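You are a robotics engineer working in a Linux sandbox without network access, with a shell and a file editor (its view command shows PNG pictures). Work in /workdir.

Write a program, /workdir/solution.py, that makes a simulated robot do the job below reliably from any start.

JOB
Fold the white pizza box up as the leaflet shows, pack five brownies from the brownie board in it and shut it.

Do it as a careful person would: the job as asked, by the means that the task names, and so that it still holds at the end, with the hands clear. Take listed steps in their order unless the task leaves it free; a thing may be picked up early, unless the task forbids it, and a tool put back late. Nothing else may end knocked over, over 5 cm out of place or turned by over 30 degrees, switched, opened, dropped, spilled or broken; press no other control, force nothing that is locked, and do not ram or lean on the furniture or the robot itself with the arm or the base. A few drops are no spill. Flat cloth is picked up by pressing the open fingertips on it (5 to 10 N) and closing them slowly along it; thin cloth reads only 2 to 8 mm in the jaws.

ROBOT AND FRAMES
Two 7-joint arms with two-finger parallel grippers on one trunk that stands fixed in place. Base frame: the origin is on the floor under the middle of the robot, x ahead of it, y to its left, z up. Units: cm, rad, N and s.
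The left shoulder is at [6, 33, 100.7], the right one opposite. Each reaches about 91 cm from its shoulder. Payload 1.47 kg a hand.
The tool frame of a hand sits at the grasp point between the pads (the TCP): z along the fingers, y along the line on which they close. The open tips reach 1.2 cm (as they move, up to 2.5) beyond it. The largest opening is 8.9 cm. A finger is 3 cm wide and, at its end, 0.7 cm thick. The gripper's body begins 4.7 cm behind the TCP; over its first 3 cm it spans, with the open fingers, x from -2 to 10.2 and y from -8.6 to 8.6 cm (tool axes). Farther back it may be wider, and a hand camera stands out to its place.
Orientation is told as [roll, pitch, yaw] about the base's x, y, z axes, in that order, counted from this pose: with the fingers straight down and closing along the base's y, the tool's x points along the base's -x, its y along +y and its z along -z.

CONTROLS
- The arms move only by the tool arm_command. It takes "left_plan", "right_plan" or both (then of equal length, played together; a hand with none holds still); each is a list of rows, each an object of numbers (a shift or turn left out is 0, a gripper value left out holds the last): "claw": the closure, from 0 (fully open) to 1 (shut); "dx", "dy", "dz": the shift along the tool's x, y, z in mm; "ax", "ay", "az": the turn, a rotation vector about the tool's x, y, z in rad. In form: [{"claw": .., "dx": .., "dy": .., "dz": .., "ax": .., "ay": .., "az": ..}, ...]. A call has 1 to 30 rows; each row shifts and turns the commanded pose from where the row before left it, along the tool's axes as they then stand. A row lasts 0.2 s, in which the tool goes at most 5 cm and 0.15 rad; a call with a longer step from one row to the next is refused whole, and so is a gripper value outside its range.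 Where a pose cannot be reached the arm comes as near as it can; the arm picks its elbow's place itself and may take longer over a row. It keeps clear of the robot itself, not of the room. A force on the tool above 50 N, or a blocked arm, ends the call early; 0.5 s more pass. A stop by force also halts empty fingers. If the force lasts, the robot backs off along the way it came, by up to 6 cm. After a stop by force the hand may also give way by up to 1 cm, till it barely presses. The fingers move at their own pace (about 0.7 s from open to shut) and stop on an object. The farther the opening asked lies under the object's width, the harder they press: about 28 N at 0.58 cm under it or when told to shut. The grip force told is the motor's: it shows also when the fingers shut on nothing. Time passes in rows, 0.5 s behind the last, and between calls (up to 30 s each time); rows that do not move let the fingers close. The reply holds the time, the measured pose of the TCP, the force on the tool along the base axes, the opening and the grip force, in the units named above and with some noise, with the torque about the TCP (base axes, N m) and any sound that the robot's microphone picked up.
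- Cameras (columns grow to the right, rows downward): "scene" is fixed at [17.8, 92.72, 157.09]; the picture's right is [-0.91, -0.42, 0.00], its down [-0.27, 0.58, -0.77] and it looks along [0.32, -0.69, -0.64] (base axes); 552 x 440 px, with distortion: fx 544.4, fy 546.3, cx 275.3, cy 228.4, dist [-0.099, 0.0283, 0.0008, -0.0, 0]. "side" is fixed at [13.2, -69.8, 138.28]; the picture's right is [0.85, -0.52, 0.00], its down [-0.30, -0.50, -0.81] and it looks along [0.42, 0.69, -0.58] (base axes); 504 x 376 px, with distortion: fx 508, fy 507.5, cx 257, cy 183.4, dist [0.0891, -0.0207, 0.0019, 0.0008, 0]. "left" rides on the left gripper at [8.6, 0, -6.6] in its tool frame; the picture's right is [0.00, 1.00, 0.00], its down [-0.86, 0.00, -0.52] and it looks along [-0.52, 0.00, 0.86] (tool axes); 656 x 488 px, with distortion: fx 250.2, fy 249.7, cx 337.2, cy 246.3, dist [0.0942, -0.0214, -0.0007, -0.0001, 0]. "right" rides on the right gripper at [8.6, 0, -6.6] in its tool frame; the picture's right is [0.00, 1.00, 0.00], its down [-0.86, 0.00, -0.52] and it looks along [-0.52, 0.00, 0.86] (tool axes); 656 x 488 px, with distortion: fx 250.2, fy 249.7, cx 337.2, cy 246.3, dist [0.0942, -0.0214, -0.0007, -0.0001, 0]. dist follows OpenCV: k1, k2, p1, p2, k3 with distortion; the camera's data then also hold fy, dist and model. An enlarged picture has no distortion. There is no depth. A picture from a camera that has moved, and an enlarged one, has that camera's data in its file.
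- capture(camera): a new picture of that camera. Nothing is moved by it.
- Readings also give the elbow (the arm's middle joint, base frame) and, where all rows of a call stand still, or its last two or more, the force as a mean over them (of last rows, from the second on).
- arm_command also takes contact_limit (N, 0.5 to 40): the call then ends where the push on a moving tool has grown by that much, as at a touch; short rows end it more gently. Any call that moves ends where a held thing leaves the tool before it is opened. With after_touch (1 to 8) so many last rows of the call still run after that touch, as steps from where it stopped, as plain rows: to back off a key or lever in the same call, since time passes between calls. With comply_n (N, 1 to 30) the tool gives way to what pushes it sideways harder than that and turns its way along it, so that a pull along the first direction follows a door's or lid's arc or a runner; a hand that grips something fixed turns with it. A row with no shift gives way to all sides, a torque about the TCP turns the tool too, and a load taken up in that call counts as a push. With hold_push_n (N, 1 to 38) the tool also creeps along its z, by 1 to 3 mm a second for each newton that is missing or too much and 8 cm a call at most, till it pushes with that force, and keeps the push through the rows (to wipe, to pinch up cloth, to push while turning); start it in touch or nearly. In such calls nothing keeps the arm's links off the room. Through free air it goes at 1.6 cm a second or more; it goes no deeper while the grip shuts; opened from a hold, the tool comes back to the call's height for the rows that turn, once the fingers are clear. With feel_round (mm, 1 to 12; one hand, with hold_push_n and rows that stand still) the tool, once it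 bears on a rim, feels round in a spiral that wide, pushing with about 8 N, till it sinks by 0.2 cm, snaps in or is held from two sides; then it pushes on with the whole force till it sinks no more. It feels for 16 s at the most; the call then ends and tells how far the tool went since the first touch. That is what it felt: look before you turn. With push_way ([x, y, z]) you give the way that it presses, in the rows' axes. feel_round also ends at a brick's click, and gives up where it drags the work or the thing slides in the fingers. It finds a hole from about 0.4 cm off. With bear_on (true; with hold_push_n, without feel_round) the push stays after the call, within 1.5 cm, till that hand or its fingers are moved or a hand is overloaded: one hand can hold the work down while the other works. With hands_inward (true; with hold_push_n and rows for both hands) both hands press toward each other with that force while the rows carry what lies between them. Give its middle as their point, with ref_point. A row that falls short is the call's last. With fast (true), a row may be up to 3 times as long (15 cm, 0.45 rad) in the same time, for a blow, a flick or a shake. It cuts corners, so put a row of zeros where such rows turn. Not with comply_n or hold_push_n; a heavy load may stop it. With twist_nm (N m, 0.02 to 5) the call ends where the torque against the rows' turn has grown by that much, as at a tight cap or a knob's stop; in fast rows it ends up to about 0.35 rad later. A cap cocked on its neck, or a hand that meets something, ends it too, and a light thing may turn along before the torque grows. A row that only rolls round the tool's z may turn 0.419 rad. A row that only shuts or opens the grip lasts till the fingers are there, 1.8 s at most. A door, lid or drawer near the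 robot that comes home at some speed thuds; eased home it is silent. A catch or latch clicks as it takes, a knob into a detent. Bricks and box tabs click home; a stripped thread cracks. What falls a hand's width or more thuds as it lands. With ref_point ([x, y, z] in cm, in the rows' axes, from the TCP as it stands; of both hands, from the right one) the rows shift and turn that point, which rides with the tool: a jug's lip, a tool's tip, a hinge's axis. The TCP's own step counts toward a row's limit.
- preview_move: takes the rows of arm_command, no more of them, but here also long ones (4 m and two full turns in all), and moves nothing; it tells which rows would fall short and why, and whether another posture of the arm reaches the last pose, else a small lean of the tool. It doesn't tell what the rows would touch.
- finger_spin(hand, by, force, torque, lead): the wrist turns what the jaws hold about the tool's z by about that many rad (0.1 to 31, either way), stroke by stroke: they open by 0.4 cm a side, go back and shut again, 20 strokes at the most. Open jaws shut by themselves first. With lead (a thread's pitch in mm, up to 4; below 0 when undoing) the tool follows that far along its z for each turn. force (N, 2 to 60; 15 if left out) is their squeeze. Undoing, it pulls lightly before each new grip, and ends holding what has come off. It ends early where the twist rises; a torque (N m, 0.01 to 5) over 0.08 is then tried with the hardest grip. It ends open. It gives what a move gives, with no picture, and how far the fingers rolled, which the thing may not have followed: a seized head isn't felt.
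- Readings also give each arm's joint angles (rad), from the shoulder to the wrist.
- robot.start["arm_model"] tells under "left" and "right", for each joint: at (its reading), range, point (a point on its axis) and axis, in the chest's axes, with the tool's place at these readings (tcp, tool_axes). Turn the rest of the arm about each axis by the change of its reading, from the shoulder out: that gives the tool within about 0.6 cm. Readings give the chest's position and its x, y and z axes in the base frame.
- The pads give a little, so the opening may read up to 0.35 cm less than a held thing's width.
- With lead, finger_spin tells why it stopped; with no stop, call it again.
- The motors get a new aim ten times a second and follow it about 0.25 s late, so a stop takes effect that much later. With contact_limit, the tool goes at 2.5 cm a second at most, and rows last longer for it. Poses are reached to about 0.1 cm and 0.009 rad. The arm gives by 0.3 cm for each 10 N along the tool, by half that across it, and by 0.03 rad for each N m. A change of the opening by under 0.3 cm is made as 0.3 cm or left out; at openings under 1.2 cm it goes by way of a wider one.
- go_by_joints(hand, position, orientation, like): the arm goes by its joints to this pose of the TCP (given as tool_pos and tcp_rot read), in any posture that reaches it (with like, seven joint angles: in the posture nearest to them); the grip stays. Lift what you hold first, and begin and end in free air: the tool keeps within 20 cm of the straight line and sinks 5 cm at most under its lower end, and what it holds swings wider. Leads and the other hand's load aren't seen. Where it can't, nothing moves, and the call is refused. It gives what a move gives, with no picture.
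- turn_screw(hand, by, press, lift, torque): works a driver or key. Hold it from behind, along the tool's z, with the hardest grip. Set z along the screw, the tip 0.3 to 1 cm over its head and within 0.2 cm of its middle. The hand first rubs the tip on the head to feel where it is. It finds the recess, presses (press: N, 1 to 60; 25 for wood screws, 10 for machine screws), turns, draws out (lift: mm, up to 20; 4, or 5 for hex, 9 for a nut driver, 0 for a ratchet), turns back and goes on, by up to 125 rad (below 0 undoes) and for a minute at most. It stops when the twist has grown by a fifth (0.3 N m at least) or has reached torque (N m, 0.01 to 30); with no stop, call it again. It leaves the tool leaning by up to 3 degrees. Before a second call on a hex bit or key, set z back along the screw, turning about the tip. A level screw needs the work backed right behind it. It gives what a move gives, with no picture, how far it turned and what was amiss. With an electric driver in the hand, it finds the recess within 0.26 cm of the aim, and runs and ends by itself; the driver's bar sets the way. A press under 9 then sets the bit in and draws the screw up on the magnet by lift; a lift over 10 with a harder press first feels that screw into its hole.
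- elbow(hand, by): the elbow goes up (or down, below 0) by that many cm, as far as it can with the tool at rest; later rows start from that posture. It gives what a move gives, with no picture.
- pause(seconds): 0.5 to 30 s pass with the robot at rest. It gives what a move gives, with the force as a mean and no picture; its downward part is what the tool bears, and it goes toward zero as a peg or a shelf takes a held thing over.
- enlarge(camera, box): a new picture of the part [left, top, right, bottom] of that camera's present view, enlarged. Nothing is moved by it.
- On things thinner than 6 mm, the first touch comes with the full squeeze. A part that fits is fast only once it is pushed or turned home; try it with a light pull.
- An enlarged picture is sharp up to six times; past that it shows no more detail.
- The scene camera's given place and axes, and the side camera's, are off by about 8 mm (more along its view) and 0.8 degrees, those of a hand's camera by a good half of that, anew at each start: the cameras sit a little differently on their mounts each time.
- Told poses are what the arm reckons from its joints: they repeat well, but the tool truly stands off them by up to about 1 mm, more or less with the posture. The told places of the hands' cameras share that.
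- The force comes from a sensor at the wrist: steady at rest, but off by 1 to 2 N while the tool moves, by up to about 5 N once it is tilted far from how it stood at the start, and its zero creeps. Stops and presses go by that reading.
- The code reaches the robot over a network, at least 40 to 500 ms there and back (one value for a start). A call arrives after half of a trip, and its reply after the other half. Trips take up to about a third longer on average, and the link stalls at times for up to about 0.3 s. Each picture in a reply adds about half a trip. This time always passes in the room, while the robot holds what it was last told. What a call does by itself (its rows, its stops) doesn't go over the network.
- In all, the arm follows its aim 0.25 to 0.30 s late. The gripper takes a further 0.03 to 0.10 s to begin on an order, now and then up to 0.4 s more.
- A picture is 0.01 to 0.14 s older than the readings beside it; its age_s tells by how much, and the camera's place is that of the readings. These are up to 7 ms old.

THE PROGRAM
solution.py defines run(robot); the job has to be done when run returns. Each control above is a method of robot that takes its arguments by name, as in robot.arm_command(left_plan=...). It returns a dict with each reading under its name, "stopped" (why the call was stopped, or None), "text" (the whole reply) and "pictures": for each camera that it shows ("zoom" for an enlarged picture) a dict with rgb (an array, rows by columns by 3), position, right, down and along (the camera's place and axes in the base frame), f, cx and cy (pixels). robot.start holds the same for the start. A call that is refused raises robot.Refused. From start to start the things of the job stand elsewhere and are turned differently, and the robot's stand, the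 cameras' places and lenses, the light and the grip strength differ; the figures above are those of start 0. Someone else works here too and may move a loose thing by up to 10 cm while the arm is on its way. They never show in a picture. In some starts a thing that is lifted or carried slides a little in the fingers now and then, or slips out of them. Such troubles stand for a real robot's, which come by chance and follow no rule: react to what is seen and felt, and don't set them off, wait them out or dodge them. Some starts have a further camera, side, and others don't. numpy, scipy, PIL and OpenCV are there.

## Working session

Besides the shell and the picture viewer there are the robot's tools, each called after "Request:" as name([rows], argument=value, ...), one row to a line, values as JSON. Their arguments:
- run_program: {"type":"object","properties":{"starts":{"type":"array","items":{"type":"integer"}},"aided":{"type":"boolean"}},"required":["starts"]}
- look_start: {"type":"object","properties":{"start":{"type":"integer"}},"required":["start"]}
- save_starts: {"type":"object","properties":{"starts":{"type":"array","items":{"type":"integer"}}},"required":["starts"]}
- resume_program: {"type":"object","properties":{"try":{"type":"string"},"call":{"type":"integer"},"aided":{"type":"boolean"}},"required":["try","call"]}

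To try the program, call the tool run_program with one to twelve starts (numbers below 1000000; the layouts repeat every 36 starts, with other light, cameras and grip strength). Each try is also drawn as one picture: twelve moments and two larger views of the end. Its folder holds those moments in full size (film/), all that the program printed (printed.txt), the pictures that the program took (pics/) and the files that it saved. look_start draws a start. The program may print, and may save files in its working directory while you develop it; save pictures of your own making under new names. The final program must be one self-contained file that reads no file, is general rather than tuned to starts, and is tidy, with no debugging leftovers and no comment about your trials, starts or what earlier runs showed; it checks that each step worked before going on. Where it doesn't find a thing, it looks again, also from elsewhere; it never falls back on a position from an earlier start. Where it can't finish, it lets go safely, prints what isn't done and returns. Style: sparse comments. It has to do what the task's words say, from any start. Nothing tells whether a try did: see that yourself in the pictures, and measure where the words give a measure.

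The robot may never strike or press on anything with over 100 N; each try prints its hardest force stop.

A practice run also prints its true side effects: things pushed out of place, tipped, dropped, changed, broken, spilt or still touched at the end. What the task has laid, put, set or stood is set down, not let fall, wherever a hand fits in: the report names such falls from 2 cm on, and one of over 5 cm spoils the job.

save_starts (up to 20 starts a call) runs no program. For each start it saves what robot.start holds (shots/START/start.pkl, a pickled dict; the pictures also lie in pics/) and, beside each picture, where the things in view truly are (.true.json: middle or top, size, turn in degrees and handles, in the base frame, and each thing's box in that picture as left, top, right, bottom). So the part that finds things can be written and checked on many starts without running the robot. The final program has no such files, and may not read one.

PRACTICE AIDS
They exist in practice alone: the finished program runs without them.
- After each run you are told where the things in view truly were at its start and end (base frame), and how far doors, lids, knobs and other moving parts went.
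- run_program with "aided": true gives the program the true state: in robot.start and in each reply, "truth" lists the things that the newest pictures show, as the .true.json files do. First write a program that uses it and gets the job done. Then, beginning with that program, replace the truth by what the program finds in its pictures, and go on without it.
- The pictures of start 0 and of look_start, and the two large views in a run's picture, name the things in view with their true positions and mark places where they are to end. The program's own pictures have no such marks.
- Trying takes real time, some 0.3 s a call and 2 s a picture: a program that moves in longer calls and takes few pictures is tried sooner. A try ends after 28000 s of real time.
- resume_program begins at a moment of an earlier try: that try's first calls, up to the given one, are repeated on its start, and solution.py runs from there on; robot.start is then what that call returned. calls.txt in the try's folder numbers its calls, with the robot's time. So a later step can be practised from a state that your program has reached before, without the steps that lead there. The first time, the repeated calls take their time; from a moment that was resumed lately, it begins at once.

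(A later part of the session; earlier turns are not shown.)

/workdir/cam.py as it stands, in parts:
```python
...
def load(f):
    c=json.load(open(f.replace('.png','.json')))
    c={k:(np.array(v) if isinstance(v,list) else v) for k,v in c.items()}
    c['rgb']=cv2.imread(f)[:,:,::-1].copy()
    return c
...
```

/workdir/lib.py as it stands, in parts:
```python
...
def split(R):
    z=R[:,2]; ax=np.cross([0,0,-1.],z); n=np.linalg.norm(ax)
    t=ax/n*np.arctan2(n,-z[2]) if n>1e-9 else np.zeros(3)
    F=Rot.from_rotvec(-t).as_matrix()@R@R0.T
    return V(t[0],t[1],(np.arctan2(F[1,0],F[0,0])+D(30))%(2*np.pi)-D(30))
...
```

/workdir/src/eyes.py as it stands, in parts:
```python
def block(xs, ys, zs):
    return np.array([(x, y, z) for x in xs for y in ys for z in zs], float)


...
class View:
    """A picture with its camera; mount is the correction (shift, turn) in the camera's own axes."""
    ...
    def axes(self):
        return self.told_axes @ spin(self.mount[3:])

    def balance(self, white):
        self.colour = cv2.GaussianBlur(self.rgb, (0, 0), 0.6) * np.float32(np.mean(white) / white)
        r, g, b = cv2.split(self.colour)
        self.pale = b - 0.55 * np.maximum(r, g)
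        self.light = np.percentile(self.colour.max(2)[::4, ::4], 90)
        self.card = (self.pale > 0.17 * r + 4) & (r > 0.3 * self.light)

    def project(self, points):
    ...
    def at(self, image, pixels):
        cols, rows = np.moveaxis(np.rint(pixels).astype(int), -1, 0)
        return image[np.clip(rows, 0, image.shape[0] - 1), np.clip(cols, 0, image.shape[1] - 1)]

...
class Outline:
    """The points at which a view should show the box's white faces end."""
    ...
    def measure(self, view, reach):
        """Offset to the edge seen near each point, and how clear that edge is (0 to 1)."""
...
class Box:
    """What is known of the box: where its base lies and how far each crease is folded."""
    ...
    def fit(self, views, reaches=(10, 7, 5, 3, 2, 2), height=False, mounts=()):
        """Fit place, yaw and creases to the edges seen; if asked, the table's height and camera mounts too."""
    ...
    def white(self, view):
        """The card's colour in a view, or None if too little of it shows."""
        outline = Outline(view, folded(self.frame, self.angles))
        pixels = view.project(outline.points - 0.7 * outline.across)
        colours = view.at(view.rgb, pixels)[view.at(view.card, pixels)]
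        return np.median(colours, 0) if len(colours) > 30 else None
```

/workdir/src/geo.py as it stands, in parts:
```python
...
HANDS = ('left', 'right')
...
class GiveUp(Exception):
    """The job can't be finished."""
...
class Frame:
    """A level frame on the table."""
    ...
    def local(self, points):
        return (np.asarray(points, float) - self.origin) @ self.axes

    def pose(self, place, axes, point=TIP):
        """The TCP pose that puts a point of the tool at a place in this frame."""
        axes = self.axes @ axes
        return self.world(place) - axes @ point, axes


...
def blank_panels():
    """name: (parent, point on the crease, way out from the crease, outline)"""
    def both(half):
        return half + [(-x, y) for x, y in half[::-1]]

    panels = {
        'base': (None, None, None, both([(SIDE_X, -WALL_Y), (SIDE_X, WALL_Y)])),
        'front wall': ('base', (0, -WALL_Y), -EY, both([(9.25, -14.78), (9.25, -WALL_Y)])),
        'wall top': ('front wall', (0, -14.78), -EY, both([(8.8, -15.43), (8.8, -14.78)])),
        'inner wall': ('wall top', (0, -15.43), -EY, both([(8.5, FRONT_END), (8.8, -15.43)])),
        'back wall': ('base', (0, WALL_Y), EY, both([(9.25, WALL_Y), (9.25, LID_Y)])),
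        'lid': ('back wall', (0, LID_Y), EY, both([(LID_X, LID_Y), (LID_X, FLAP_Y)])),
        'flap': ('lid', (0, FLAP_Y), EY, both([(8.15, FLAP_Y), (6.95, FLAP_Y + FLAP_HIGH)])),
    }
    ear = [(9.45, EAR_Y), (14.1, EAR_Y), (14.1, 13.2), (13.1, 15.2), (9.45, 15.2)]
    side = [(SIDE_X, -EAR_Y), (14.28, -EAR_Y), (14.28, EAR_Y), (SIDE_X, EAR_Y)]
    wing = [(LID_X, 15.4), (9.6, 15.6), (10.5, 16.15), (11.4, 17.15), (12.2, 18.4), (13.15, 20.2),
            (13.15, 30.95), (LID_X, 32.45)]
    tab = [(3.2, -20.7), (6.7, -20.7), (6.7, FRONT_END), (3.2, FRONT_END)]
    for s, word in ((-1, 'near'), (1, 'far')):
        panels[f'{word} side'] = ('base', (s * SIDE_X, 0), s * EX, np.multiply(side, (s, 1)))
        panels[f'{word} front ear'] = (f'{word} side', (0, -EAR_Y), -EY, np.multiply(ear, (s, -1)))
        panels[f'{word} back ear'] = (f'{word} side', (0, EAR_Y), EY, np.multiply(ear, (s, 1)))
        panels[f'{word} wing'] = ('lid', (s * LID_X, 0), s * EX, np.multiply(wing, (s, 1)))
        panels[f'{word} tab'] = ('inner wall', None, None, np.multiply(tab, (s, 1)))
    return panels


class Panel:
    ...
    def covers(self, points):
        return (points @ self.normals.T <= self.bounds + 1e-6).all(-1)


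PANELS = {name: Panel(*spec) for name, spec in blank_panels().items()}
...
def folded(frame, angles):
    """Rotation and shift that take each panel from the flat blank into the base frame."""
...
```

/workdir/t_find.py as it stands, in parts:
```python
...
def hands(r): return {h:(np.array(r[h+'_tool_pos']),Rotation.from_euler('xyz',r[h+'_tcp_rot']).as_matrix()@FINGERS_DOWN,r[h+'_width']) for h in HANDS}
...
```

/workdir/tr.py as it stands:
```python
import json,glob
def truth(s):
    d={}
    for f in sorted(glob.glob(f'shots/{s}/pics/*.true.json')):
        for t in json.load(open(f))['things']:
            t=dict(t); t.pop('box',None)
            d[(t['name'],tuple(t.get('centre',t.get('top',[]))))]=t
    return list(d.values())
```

View /workdir/v/a.png

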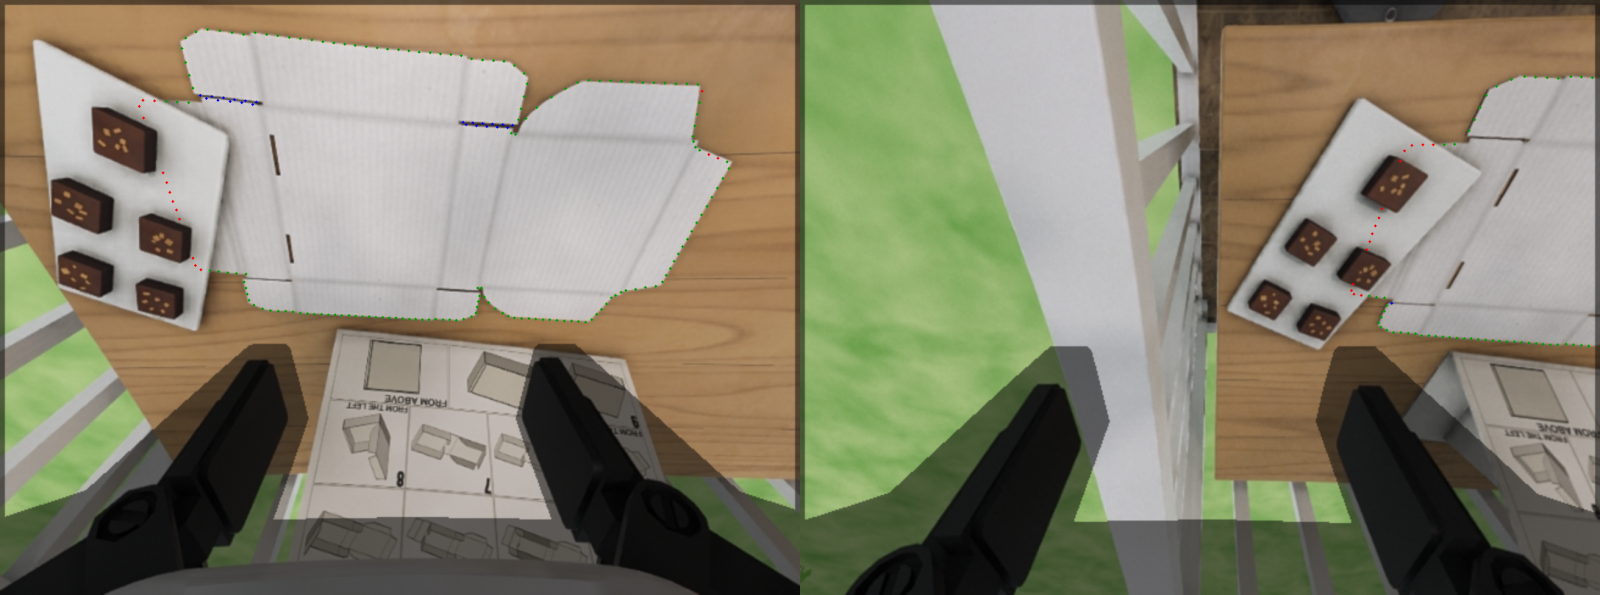

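```bash
cd /workdir; cat > t_res.py <<'E'
from t_find import *
import collections
R=collections.defaultdict(list); names=list(PANELS)
for s in range(36):
    if s in(0,2,5,12,13,14,20): continue
    st=pickle.load(open(f'shots/{s}/start.pkl','rb'))
    v=View(st['pictures']['left'],'left',hands(st),np.zeros(6))
    b=[t for t in truth(s) if t['name']=='white pizza box'][0]
    box=Box(Frame((*b['centre'][:2],74),b['yaw'])); box.fit([v],height=True,mounts=[v.mount])
    o=Outline(v,folded(box.frame,box.angles)); off,cl=o.measure(v,4); L=box.frame.local(o.points)
    for p,d,c,k,f,i in zip(L,off,cl,o.owner,o.free,range(999)):
        if c>.7 and f:
            P=PANELS[names[k]]; j=np.argmin(np.linalg.norm(P.rim[:,:2]-p[:2],axis=1)); n=P.rim_out[j]
            sl=((v.project(o.points[i]+.01*box.frame.axes@n)-o.pixels[i])@o.normals[i])/.01
            R[(names[k],tuple(n[:2].round(2)))].append((j,d/sl))
for k,v in sorted(R.items()):
    v=np.array(v); js=sorted(set(v[:,0])); print(k[0],[float(x) for x in k[1]],len(v),'med %.2f'%np.median(v[:,1]),'ends %.2f %.2f'%(np.median(v[v[:,0]==js[0],1]),np.median(v[v[:,0]==js[-1],1])))
E
python3 t_res.py
```

```text
back wall [0.0, 1.0] 10 med 0.10 ends 0.10 0.09
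far back ear [0.0, 1.0] 79 med 0.02 ends 0.01 0.01
far back ear [0.89, 0.45] 49 med -0.01 ends -0.01 -0.02
far back ear [1.0, 0.0] 107 med -0.02 ends -0.01 -0.02
far front ear [-0.0, -1.0] 102 med 0.12 ends 0.09 0.13
far front ear [0.89, -0.45] 47 med 0.04 ends 0.04 0.02
far front ear [1.0, -0.0] 105 med -0.00 ends 0.00 -0.00
far side [1.0, 0.0] 577 med 0.00 ends -0.02 -0.03
far wing [0.32, 0.95] 97 med -0.05 ends -0.14 0.01
far wing [0.52, -0.85] 22 med -0.07 ends -0.07 -0.07
far wing [0.74, -0.67] 25 med -0.09 ends -0.09 -0.09
far wing [0.84, -0.54] 22 med -0.08 ends -0.08 -0.08
far wing [0.88, -0.47] 40 med -0.09 ends -0.08 -0.11
far wing [1.0, 0.0] 216 med -0.15 ends -0.14 -0.18
flap [-0.96, 0.27] 96 med 0.19 ends 0.18 0.20
flap [0.0, 1.0] 365 med 0.02 ends 0.03 -0.00
flap [0.96, 0.27] 89 med 0.09 ends 0.09 0.08
front wall [0.0, -1.0] 16 med 0.07 ends 0.07 0.07
inner wall [-1.0, -0.06] 145 med 0.08 ends 0.09 0.06
inner wall [0.0, -1.0] 277 med -0.04 ends -0.05 -0.06
inner wall [1.0, -0.06] 119 med 0.11 ends 0.09 0.11
lid [-1.0, 0.0] 54 med 0.17 ends 0.22 0.15
lid [0.0, 1.0] 26 med 0.09 ends 0.09 0.13
lid [1.0, 0.0] 46 med -0.00 ends -0.03 0.05
near back ear [-1.0, -0.0] 114 med 0.02 ends 0.02 0.02
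near back ear [-0.89, 0.45] 56 med 0.01 ends 0.01 0.01
near back ear [-0.0, 1.0] 95 med -0.00 ends -0.01 -0.01
near back ear [1.0, -0.0] 5 med -0.07 ends -0.07 -0.07
near front ear [-1.0, 0.0] 116 med -0.03 ends -0.02 -0.04
near front ear [-0.89, -0.45] 58 med 0.02 ends 0.02 0.01
near front ear [0.0, -1.0] 116 med 0.13 ends 0.12 0.13
near front ear [1.0, 0.0] 1 med -0.03 ends -0.03 -0.03
near side [-1.0, -0.0] 580 med 0.00 ends -0.02 0.02
near wing [-1.0, -0.0] 295 med -0.06 ends -0.07 -0.07
near wing [-0.88, -0.47] 56 med -0.01 ends -0.00 -0.02
near wing [-0.84, -0.54] 28 med -0.00 ends -0.00 -0.00
near wing [-0.74, -0.67] 29 med -0.00 ends -0.00 -0.00
near wing [-0.52, -0.85] 26 med 0.02 ends 0.02 0.02
near wing [-0.32, 0.95] 130 med -0.07 ends -0.19 0.01
```

```bash
cd /workdir && sed -i 's/(14.1, 13.2), (13.1, 15.2), (9.45, 15.2)\]/(14.1, 13.25), (13.1, 15.27), (9.45, 15.27)]/; s/(12.2, 18.4), (13.15, 20.2),/(12.15, 18.4), (13.05, 20.1),/; s/(13.15, 30.95), (LID_X, 32.45)/(13.05, 30.8), (LID_X, 32.47)/; s/(8.15, FLAP_Y), (6.95, FLAP_Y/(8.3, FLAP_Y), (7.1, FLAP_Y/; s/both(\[(8.8, -15.43), (8.8, -14.78)\])/both([(8.9, -15.43), (8.9, -14.78)])/; s/(8.5, FRONT_END), (8.8, -15.43)/(8.6, FRONT_END), (8.9, -15.43)/; s/both(\[(LID_X, LID_Y), (LID_X, FLAP_Y)\])/both([(8.8, LID_Y), (8.8, FLAP_Y)])/' src/geo.py && python3 - <<'E'
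import pickle,numpy as np
RESUME=None
exec(open('lib.py').read())
np.set_printoptions(precision=2,suppress=True,linewidth=200)
for run in('049','050','022'):
    import glob
    f=open(glob.glob(f'runs/{run}*/data.pkl')[0],'rb'); k=0; last={}
    while True:
        try: h,cmd,pose,q,*_=pickle.load(f)
        except Exception: break
        v=split(pose[1]); p=pose[0]; az=np.degrees(np.arctan2(p[1]-(33 if h=='left' else -33),p[0]-6)); key=(h,round(np.degrees(v[2])/30))
        if last.get(h)!=key and np.hypot(*v[:2])<.1: print(run,h,'yaw-az %.0f'%(np.degrees(v[2])-az),'q',np.degrees(q).round())
        last[h]=key
for s in range(36):
    st=pickle.load(open(f'shots/{s}/start.pkl','rb'))
    print(s,*[(round(-np.degrees(np.arctan2(st[h+'_tool_pos'][1]-y,st[h+'_tool_pos'][0]-6))),round(np.degrees(st[h+'_joint angles'][6])),round(np.degrees(st[h+'_tcp_rot'][2]))) for h,y in(('left',33),('right',-33))],end='; ')
m=st['arm_model']
for h in m: print(h,np.degrees(m[h]['range']).round())
E
```

```text
049 left yaw-az 258 q [-39.  21.  26. 129. -16.  33.  89.]
049 left yaw-az 7 q [   9.  -24.   -2.  155.   -1.   49. -172.]
049 left yaw-az 170 q [ 122.   -3. -132.  125.   -3.   52.   -8.]
050 right yaw-az 151 q [ 47.  26. -18. 116.  12.  40.  21.]
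050 left yaw-az 169 q [ 116.    1. -129.  125.    1.   56.  -12.]
050 right yaw-az 186 q [ 27.  38. -21. 100.  18.  46. -17.]
050 right yaw-az 144 q [ 55.  29. -18. 114.  14.  39.  27.]
022 right yaw-az 49 q [ -9.   7.  51. 126.  -7.  50. 136.]
0 (35, -140, 0) (14, 159, 0); 1 (42, -138, 0) (-12, -139, 0); 2 (35, -140, 0) (-2, -150, 0); 3 (36, -143, 0) (-1, -151, 0); 4 (36, -143, 0) (11, 152, 0); 5 (35, -145, 0) (8, 157, 0); 6 (41, -140, 0) (15, 148, 0); 7 (30, -150, 0) (-14, -139, 0); 8 (35, -141, 0) (12, 162, 0); 9 (33, -141, 0) (15, 148, 0); 10 (38, -141, 0) (17, 150, 0); 11 (32, -148, 0) (1, 155, 0); 12 (32, -148, 0) (8, 160, 0); 13 (41, -139, 0) (5, 159, 0); 14 (42, -136, 0) (26, 143, 0); 15 (33, -147, 0) (13, 153, 0); 16 (37, -142, 0) (-1, 157, 0); 17 (37, -140, 0) (-7, -151, 0); 18 (37, -142, 0) (-9, -139, 0); 19 (29, -150, 0) (-8, -142, 0); 20 (34, -146, 0) (5, 149, 0); 21 (33, -147, 0) (-2, -153, 0); 22 (35, -145, 0) (6, 153, 0); 23 (36, -143, 0) (3, 152, 0); 24 (30, -150, 0) (13, 153, 0); 25 (32, -148, 0) (-2, -150, 0); 26 (49, -131, 0) (24, 144, 0); 27 (40, -138, 0) (0, 155, 0); 28 (31, -149, 0) (-11, -139, 0); 29 (35, -141, 0) (16, 156, 0); 30 (28, -151, 0) (-7, -154, 0); 31 (39, -141, 0) (18, 152, 0); 32 (35, -145, 0) (12, 164, 0); 33 (39, -140, 0) (11, 154, 0); 34 (40, -140, 0) (7, 147, 0); 35 (42, -136, 0) (22, 145, 0); left [[-175.  175.]
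 [-116.  118.]
 [-175.  175.]
 [  -3.  181.]
 [-175.  175.]
 [ -95.  178.]
 [-175.  175.]]
right [[-175.  175.]
 [-116.  118.]
 [-175.  175.]
 [  -3.  181.]
 [-175.  175.]
 [ -95.  178.]
 [-175.  175.]]
```

```bash
cd /workdir && cat runs/*/log.txt | grep -oE "(stopped in row|out of reach|heard).*" | sed -E 's/[a-z]+=-?[0-9]+ ?//g; s/-?[0-9]+(\.[0-9]+)?/N/g' | cut -c1-420 | sort | uniq -c | sort -rn | head -20; grep -h "out of reach" runs/*/log.txt | head -2 | cut -c1-700; python3 - <<'E'
import pickle
st=pickle.load(open('shots/0/start.pkl','rb')); print([k for k in st]); print({k:(v if k!='axis' else '') for k,v in st['arm_model']['left'].items() if k in('tcp','tool_axes')})
E
```

```text
      5 stopped in row N (right hand): the force on the tool passed its limit  stops so far: N, the hardest at N N
      4 out of reach, approached as far as the arm can: row N (row N: joint N at its end (N is at the shoulder); short by N cm and N rad)
      3 stopped in row N (right hand): the held thing left the tool; the commanded pose is now the measured one 
      2 stopped in row N (right hand): the force on the tool passed its limit stops so far: N, the hardest at N N
      2 stopped in row N (right hand): the arm was blocked (hand on something outside); the commanded pose is now the measured one stops so far: N
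      2 stopped in row N (left hand): the force on the tool passed its limit a stops so far: N, the hardest at N N
      2 out of reach, approached as far as the arm can: row N (row N: the arm would meet the robot's body; short by N cm and N rad)
      1 stopped in row N (right hand): the held thing left the tool; the commanded pose is now the measured one heard: click, click
      1 stopped in row N (right hand): the force on the tool passed its limit at N N (the readings are from after the stop); the commanded pose is now the measured one stops so far: N, the hardest at N N
      1 stopped in row N (right hand): the force on the tool changed by as muc
      1 stopped in row N (right hand): the arm was blocked; the commanded pose is now the measured one the right forearm leant on something, up to N N hardest press of base, trunk or arm so far: N N stops so far: N
      1 stopped in row N (right hand): the arm was blocked (forearm on something outside); the commanded pose is now the measured one the right forearm leant on something, up to N N stops so far: N
      1 out of reach, approached as far as the arm can: row N (row N: joint N at its end (N is at the shoulder); short by N cm and N rad) stops so far: N
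      1 out of reach, approached as far as the arm can', "left joints allow a turn about the tool's z of", "right joints allow a turn about the tool's z of", 'chest position', 'chest axes', 'pictures'])
      1 heard: click, click
[1] t=5.1 l: tip [ 1.34  5.64 12.59] err [-0.67 -0.44  0.63] 2.0 F [ 1.4  0.  -1.1] w 0.0 r: tip [-14.78  -9.21  13.47] err [ 1.22 -5.2   1.47] 0.3 F [-0.1  0.   0.1] w 0.0  right hand out of reach, approached as far as the arm can: row 13 (row 13: joint 7 at its end (1 is at the shoulder); short by 1.9 cm and 0.0 rad)
right hand out of reach, approached as far as the arm can: row 13 (row 13: joint 7 at its end (1 is at the shoulder); short by 1.9 cm and 0.0 rad)
['stopped', 'text', 'time', 'left_tool_pos', 'left_tcp_rot', 'left_force', 'left_moment', 'left_width', 'left_grip_force', 'left_joint angles', 'left_elbow', 'right_tool_pos', 'right_tcp_rot', 'right_force', 'right_moment', 'right_width', 'right_grip_force', 'right_joint angles', 'right_elbow', 'chest position', 'chest axes', 'pictures', 'arm_model']
{'tcp': [52.19, 0.21, 2.21], 'tool_axes': [[-1.0, 0.0004, 0.0], [0.0004, 1.0, 0.0001], [0.0, 0.0001, -1.0]]}
```

```bash
cd /workdir && cat > src/table.py <<'E'


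class TableTop:
    """Where the table is, and what stands on it apart from the blank, on a 0.5 cm grid."""
    X, Y = np.arange(15, 110, 0.5), np.arange(-65, 75, 0.5)

    def __init__(self, views, box):
        self.cells = block(self.X, self.Y, [box.frame.origin[2]]).reshape(len(self.X), len(self.Y), 3)
        wood = np.zeros(self.cells.shape[:2], bool)
        for view in views:
            r, g, b = cv2.split(cv2.GaussianBlur(view.colour, (0, 0), 1.0))
            shown = (r - b > 0.2 * view.light) & (r - b > 0.3 * r) & (g > 0.62 * r) & (g < 0.92 * r) & ~view.hidden
            wood |= view.at(shown, view.project(self.cells))
        wood = ndimage.binary_opening(ndimage.binary_closing(wood), iterations=2)
        labels, count = ndimage.label(wood)
        large = np.isin(labels, [k for k in range(1, count + 1) if (labels == k).sum() > 300])
        if not large.any():
            raise GiveUp('the table was not found')
        top = cv2.fillConvexPoly(np.zeros(wood.shape, np.uint8), cv2.convexHull(cv2.findNonZero(large.astype(np.uint8))), 1)
        local = box.frame.local(self.cells)
        blank = np.any([panel.covers(local) for panel in PANELS.values()], 0)
        taken = (top > 0) & ~wood & ~ndimage.binary_dilation(blank, iterations=3)
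        self.inset = (ndimage.distance_transform_edt(top) - ndimage.distance_transform_edt(top == 0)) / 2
        self.room = ndimage.distance_transform_edt(~ndimage.binary_opening(taken, iterations=2)) / 2

    def read(self, grid, points):
        where = [(points[..., 0] - self.X[0]) * 2, (points[..., 1] - self.Y[0]) * 2]
        return ndimage.map_coordinates(grid, where, order=1, mode='nearest')
E
cat > t_tab.py <<'E'
from t_find import *
exec(open('src/table.py').read())
ims=[]
for s in range(36):
    st=pickle.load(open(f'shots/{s}/start.pkl','rb'))
    V=[View(st['pictures'][h],h,hands(st),np.zeros(6)) for h in HANDS]
    b=[t for t in truth(s) if t['name']=='white pizza box'][0]
    box=Box(Frame((*b['centre'][:2],74),b['yaw'])); box.fit(V,mounts=[v.mount for v in V])
    for v in V:
        w=box.white(v)
        if w is not None: v.balance(w)
    T=TableTop(V,box)
    im=np.zeros((*T.room.shape,3),np.uint8); im[T.inset>0]=(90,150,200); im[T.room==0]=(0,0,200)
    loc=box.frame.local(T.cells); im[np.any([p.covers(loc) for p in PANELS.values()],0)]=255
    im=np.ascontiguousarray(im[::-1,::-1][20:,10:-10]); cv2.putText(im,str(s),(2,12),0,.45,(255,255,0),1); ims.append(im)
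    j=np.searchsorted(T.Y,10); e=T.X[np.argmax(T.inset[:,j]>0)]
    sub=T.room[:,np.searchsorted(T.Y,0):np.searchsorted(T.Y,30)]; lf=T.X[np.argmax((sub==0).sum(1)>20)]
    print(s,e,lf-e,end=' | ')
cv2.imwrite('v/a.png',np.vstack([np.hstack(ims[i:i+6]) for i in range(0,36,6)]))
E
python3 t_tab.py
```

```text
0 35.5 37.0 | 1 22.5 52.5 | 2 29.0 2.0 | 3 28.0 0.0 | 4 30.0 0.0 | 5 32.5 44.5 | 6 37.5 46.0 | 7 24.0 3.0 | 8 35.5 0.0 | 9 41.5 40.0 | 10 31.5 1.0 | 11 28.5 0.0 | 12 32.0 0.0 | 13 23.5 2.5 | 14 30.5 5.5 | 15 30.0 0.0 | 16 33.5 39.0 | 17 27.0 -2.0 | 18 42.0 46.0 | 19 29.5 0.0 | 20 27.5 0.0 | 21 31.0 1.0 | 22 28.0 0.0 | 23 31.0 0.5 | 24 33.0 43.0 | 25 26.0 3.0 | 26 38.0 35.0 | 27 29.5 1.0 | 28 22.5 3.0 | 29 38.0 34.5 | 30 29.0 1.0 | 31 23.0 48.0 | 32 31.5 4.0 | 33 38.5 45.5 | 34 40.5 0.5 | 35 31.5 0.0 | 
```

View /workdir/v/a.png

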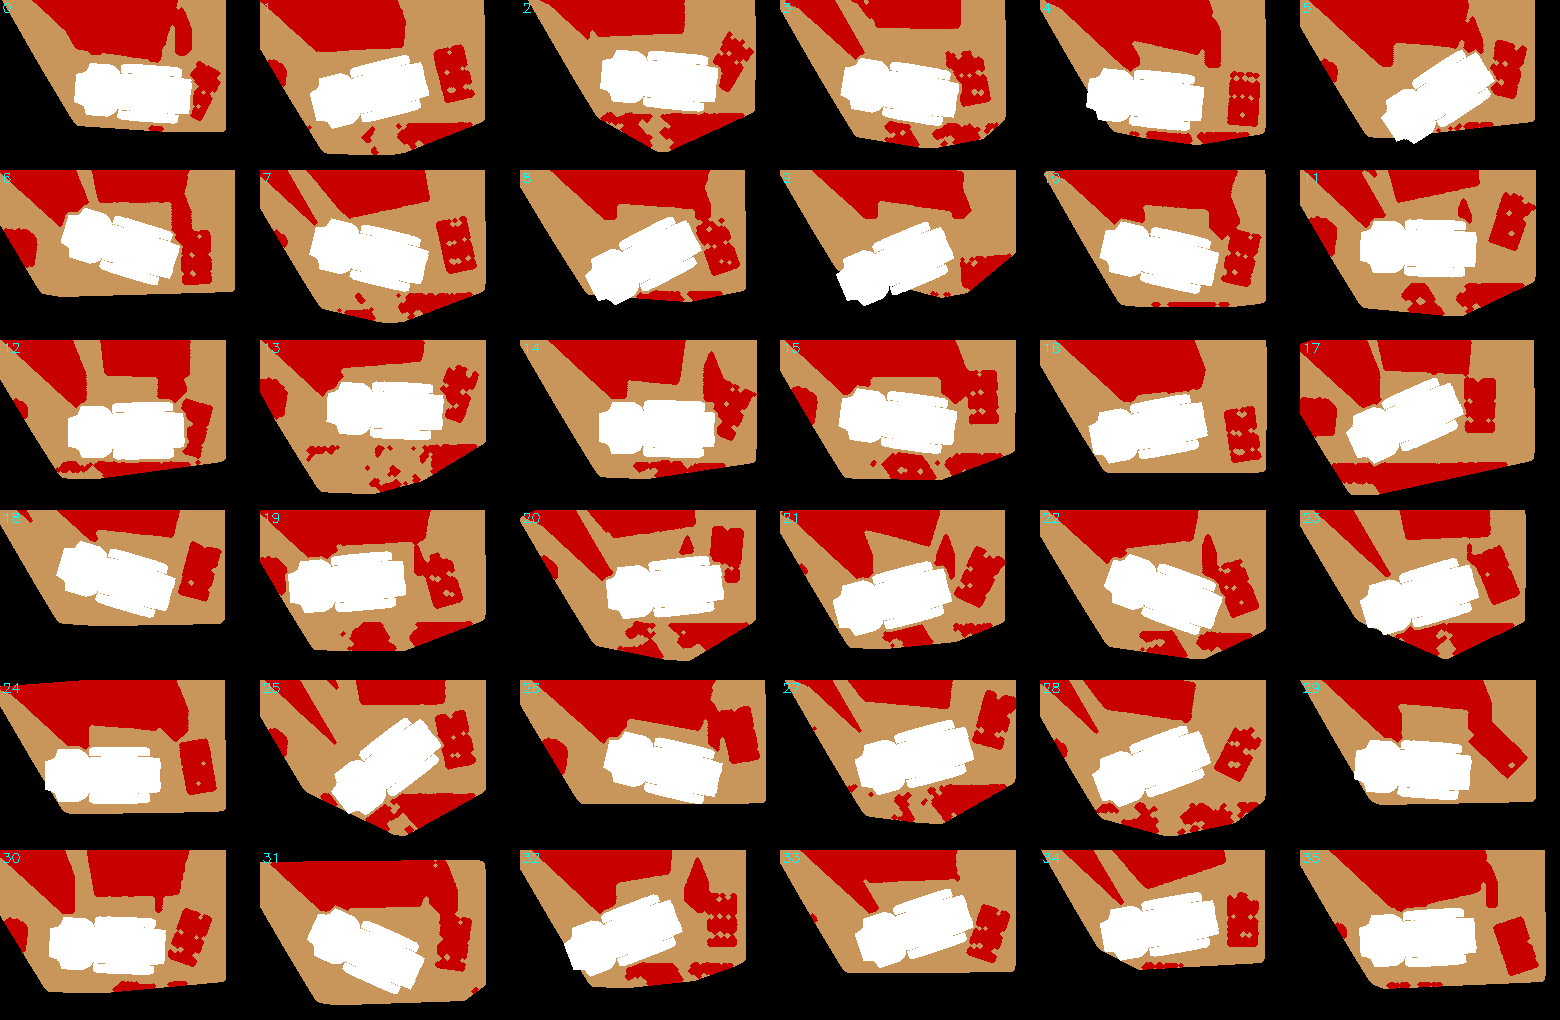

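```bash
cd /workdir; ls; ls src; wc -l src/*.py lib.py ops.py e_close.py
```

```text
B
L
__pycache__
cam.py
e.py
e_close.py
e_keep.py
fitk.py
lib.py
ops.py
pics
runs
shots
show.py
solution.py
src
start0
t1.py
t_find.py
t_res.py
t_tab.py
top.py
tr.py
v
eyes.py
geo.py
table.py
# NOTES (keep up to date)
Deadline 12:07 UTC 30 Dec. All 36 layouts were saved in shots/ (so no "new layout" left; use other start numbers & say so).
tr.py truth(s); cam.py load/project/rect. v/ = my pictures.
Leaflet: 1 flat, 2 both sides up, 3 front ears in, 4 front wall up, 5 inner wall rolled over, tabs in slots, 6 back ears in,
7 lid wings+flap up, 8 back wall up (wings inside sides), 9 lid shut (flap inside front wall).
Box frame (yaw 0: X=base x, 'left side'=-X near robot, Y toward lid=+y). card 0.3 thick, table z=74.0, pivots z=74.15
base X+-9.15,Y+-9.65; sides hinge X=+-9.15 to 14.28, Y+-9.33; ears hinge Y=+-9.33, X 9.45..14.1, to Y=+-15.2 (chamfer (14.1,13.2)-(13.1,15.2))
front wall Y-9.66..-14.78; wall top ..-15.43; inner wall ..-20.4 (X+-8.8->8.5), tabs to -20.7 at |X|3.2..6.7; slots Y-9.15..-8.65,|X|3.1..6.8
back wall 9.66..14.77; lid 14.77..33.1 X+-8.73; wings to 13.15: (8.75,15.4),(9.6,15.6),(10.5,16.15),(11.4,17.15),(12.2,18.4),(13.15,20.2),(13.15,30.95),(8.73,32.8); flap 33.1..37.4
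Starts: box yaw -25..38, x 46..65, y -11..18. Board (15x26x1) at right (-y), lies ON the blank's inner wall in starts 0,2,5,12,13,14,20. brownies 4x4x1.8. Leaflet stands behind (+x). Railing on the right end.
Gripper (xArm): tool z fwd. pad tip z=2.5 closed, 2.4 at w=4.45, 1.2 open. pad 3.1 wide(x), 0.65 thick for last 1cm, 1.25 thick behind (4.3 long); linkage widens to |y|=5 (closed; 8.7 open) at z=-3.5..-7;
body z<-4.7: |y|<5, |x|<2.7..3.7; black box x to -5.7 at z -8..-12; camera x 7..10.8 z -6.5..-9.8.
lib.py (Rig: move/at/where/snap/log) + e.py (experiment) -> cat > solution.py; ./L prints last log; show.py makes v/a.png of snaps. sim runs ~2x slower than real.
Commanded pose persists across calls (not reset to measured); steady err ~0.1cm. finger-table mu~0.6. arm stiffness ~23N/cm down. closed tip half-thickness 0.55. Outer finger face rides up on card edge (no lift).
Joint 7 limit: yaw (rz(yaw)@R0) must be in ~[30,330] right, ~[-40,300] left (unwrapped, positive!); yaw180: camera to +x; yaw 90: camera to -y; yaw 270: camera to +y.
  240 src/eyes.py
  149 src/geo.py
   28 src/table.py
  119 lib.py
  148 ops.py
   27 e_close.py
  711 total
```

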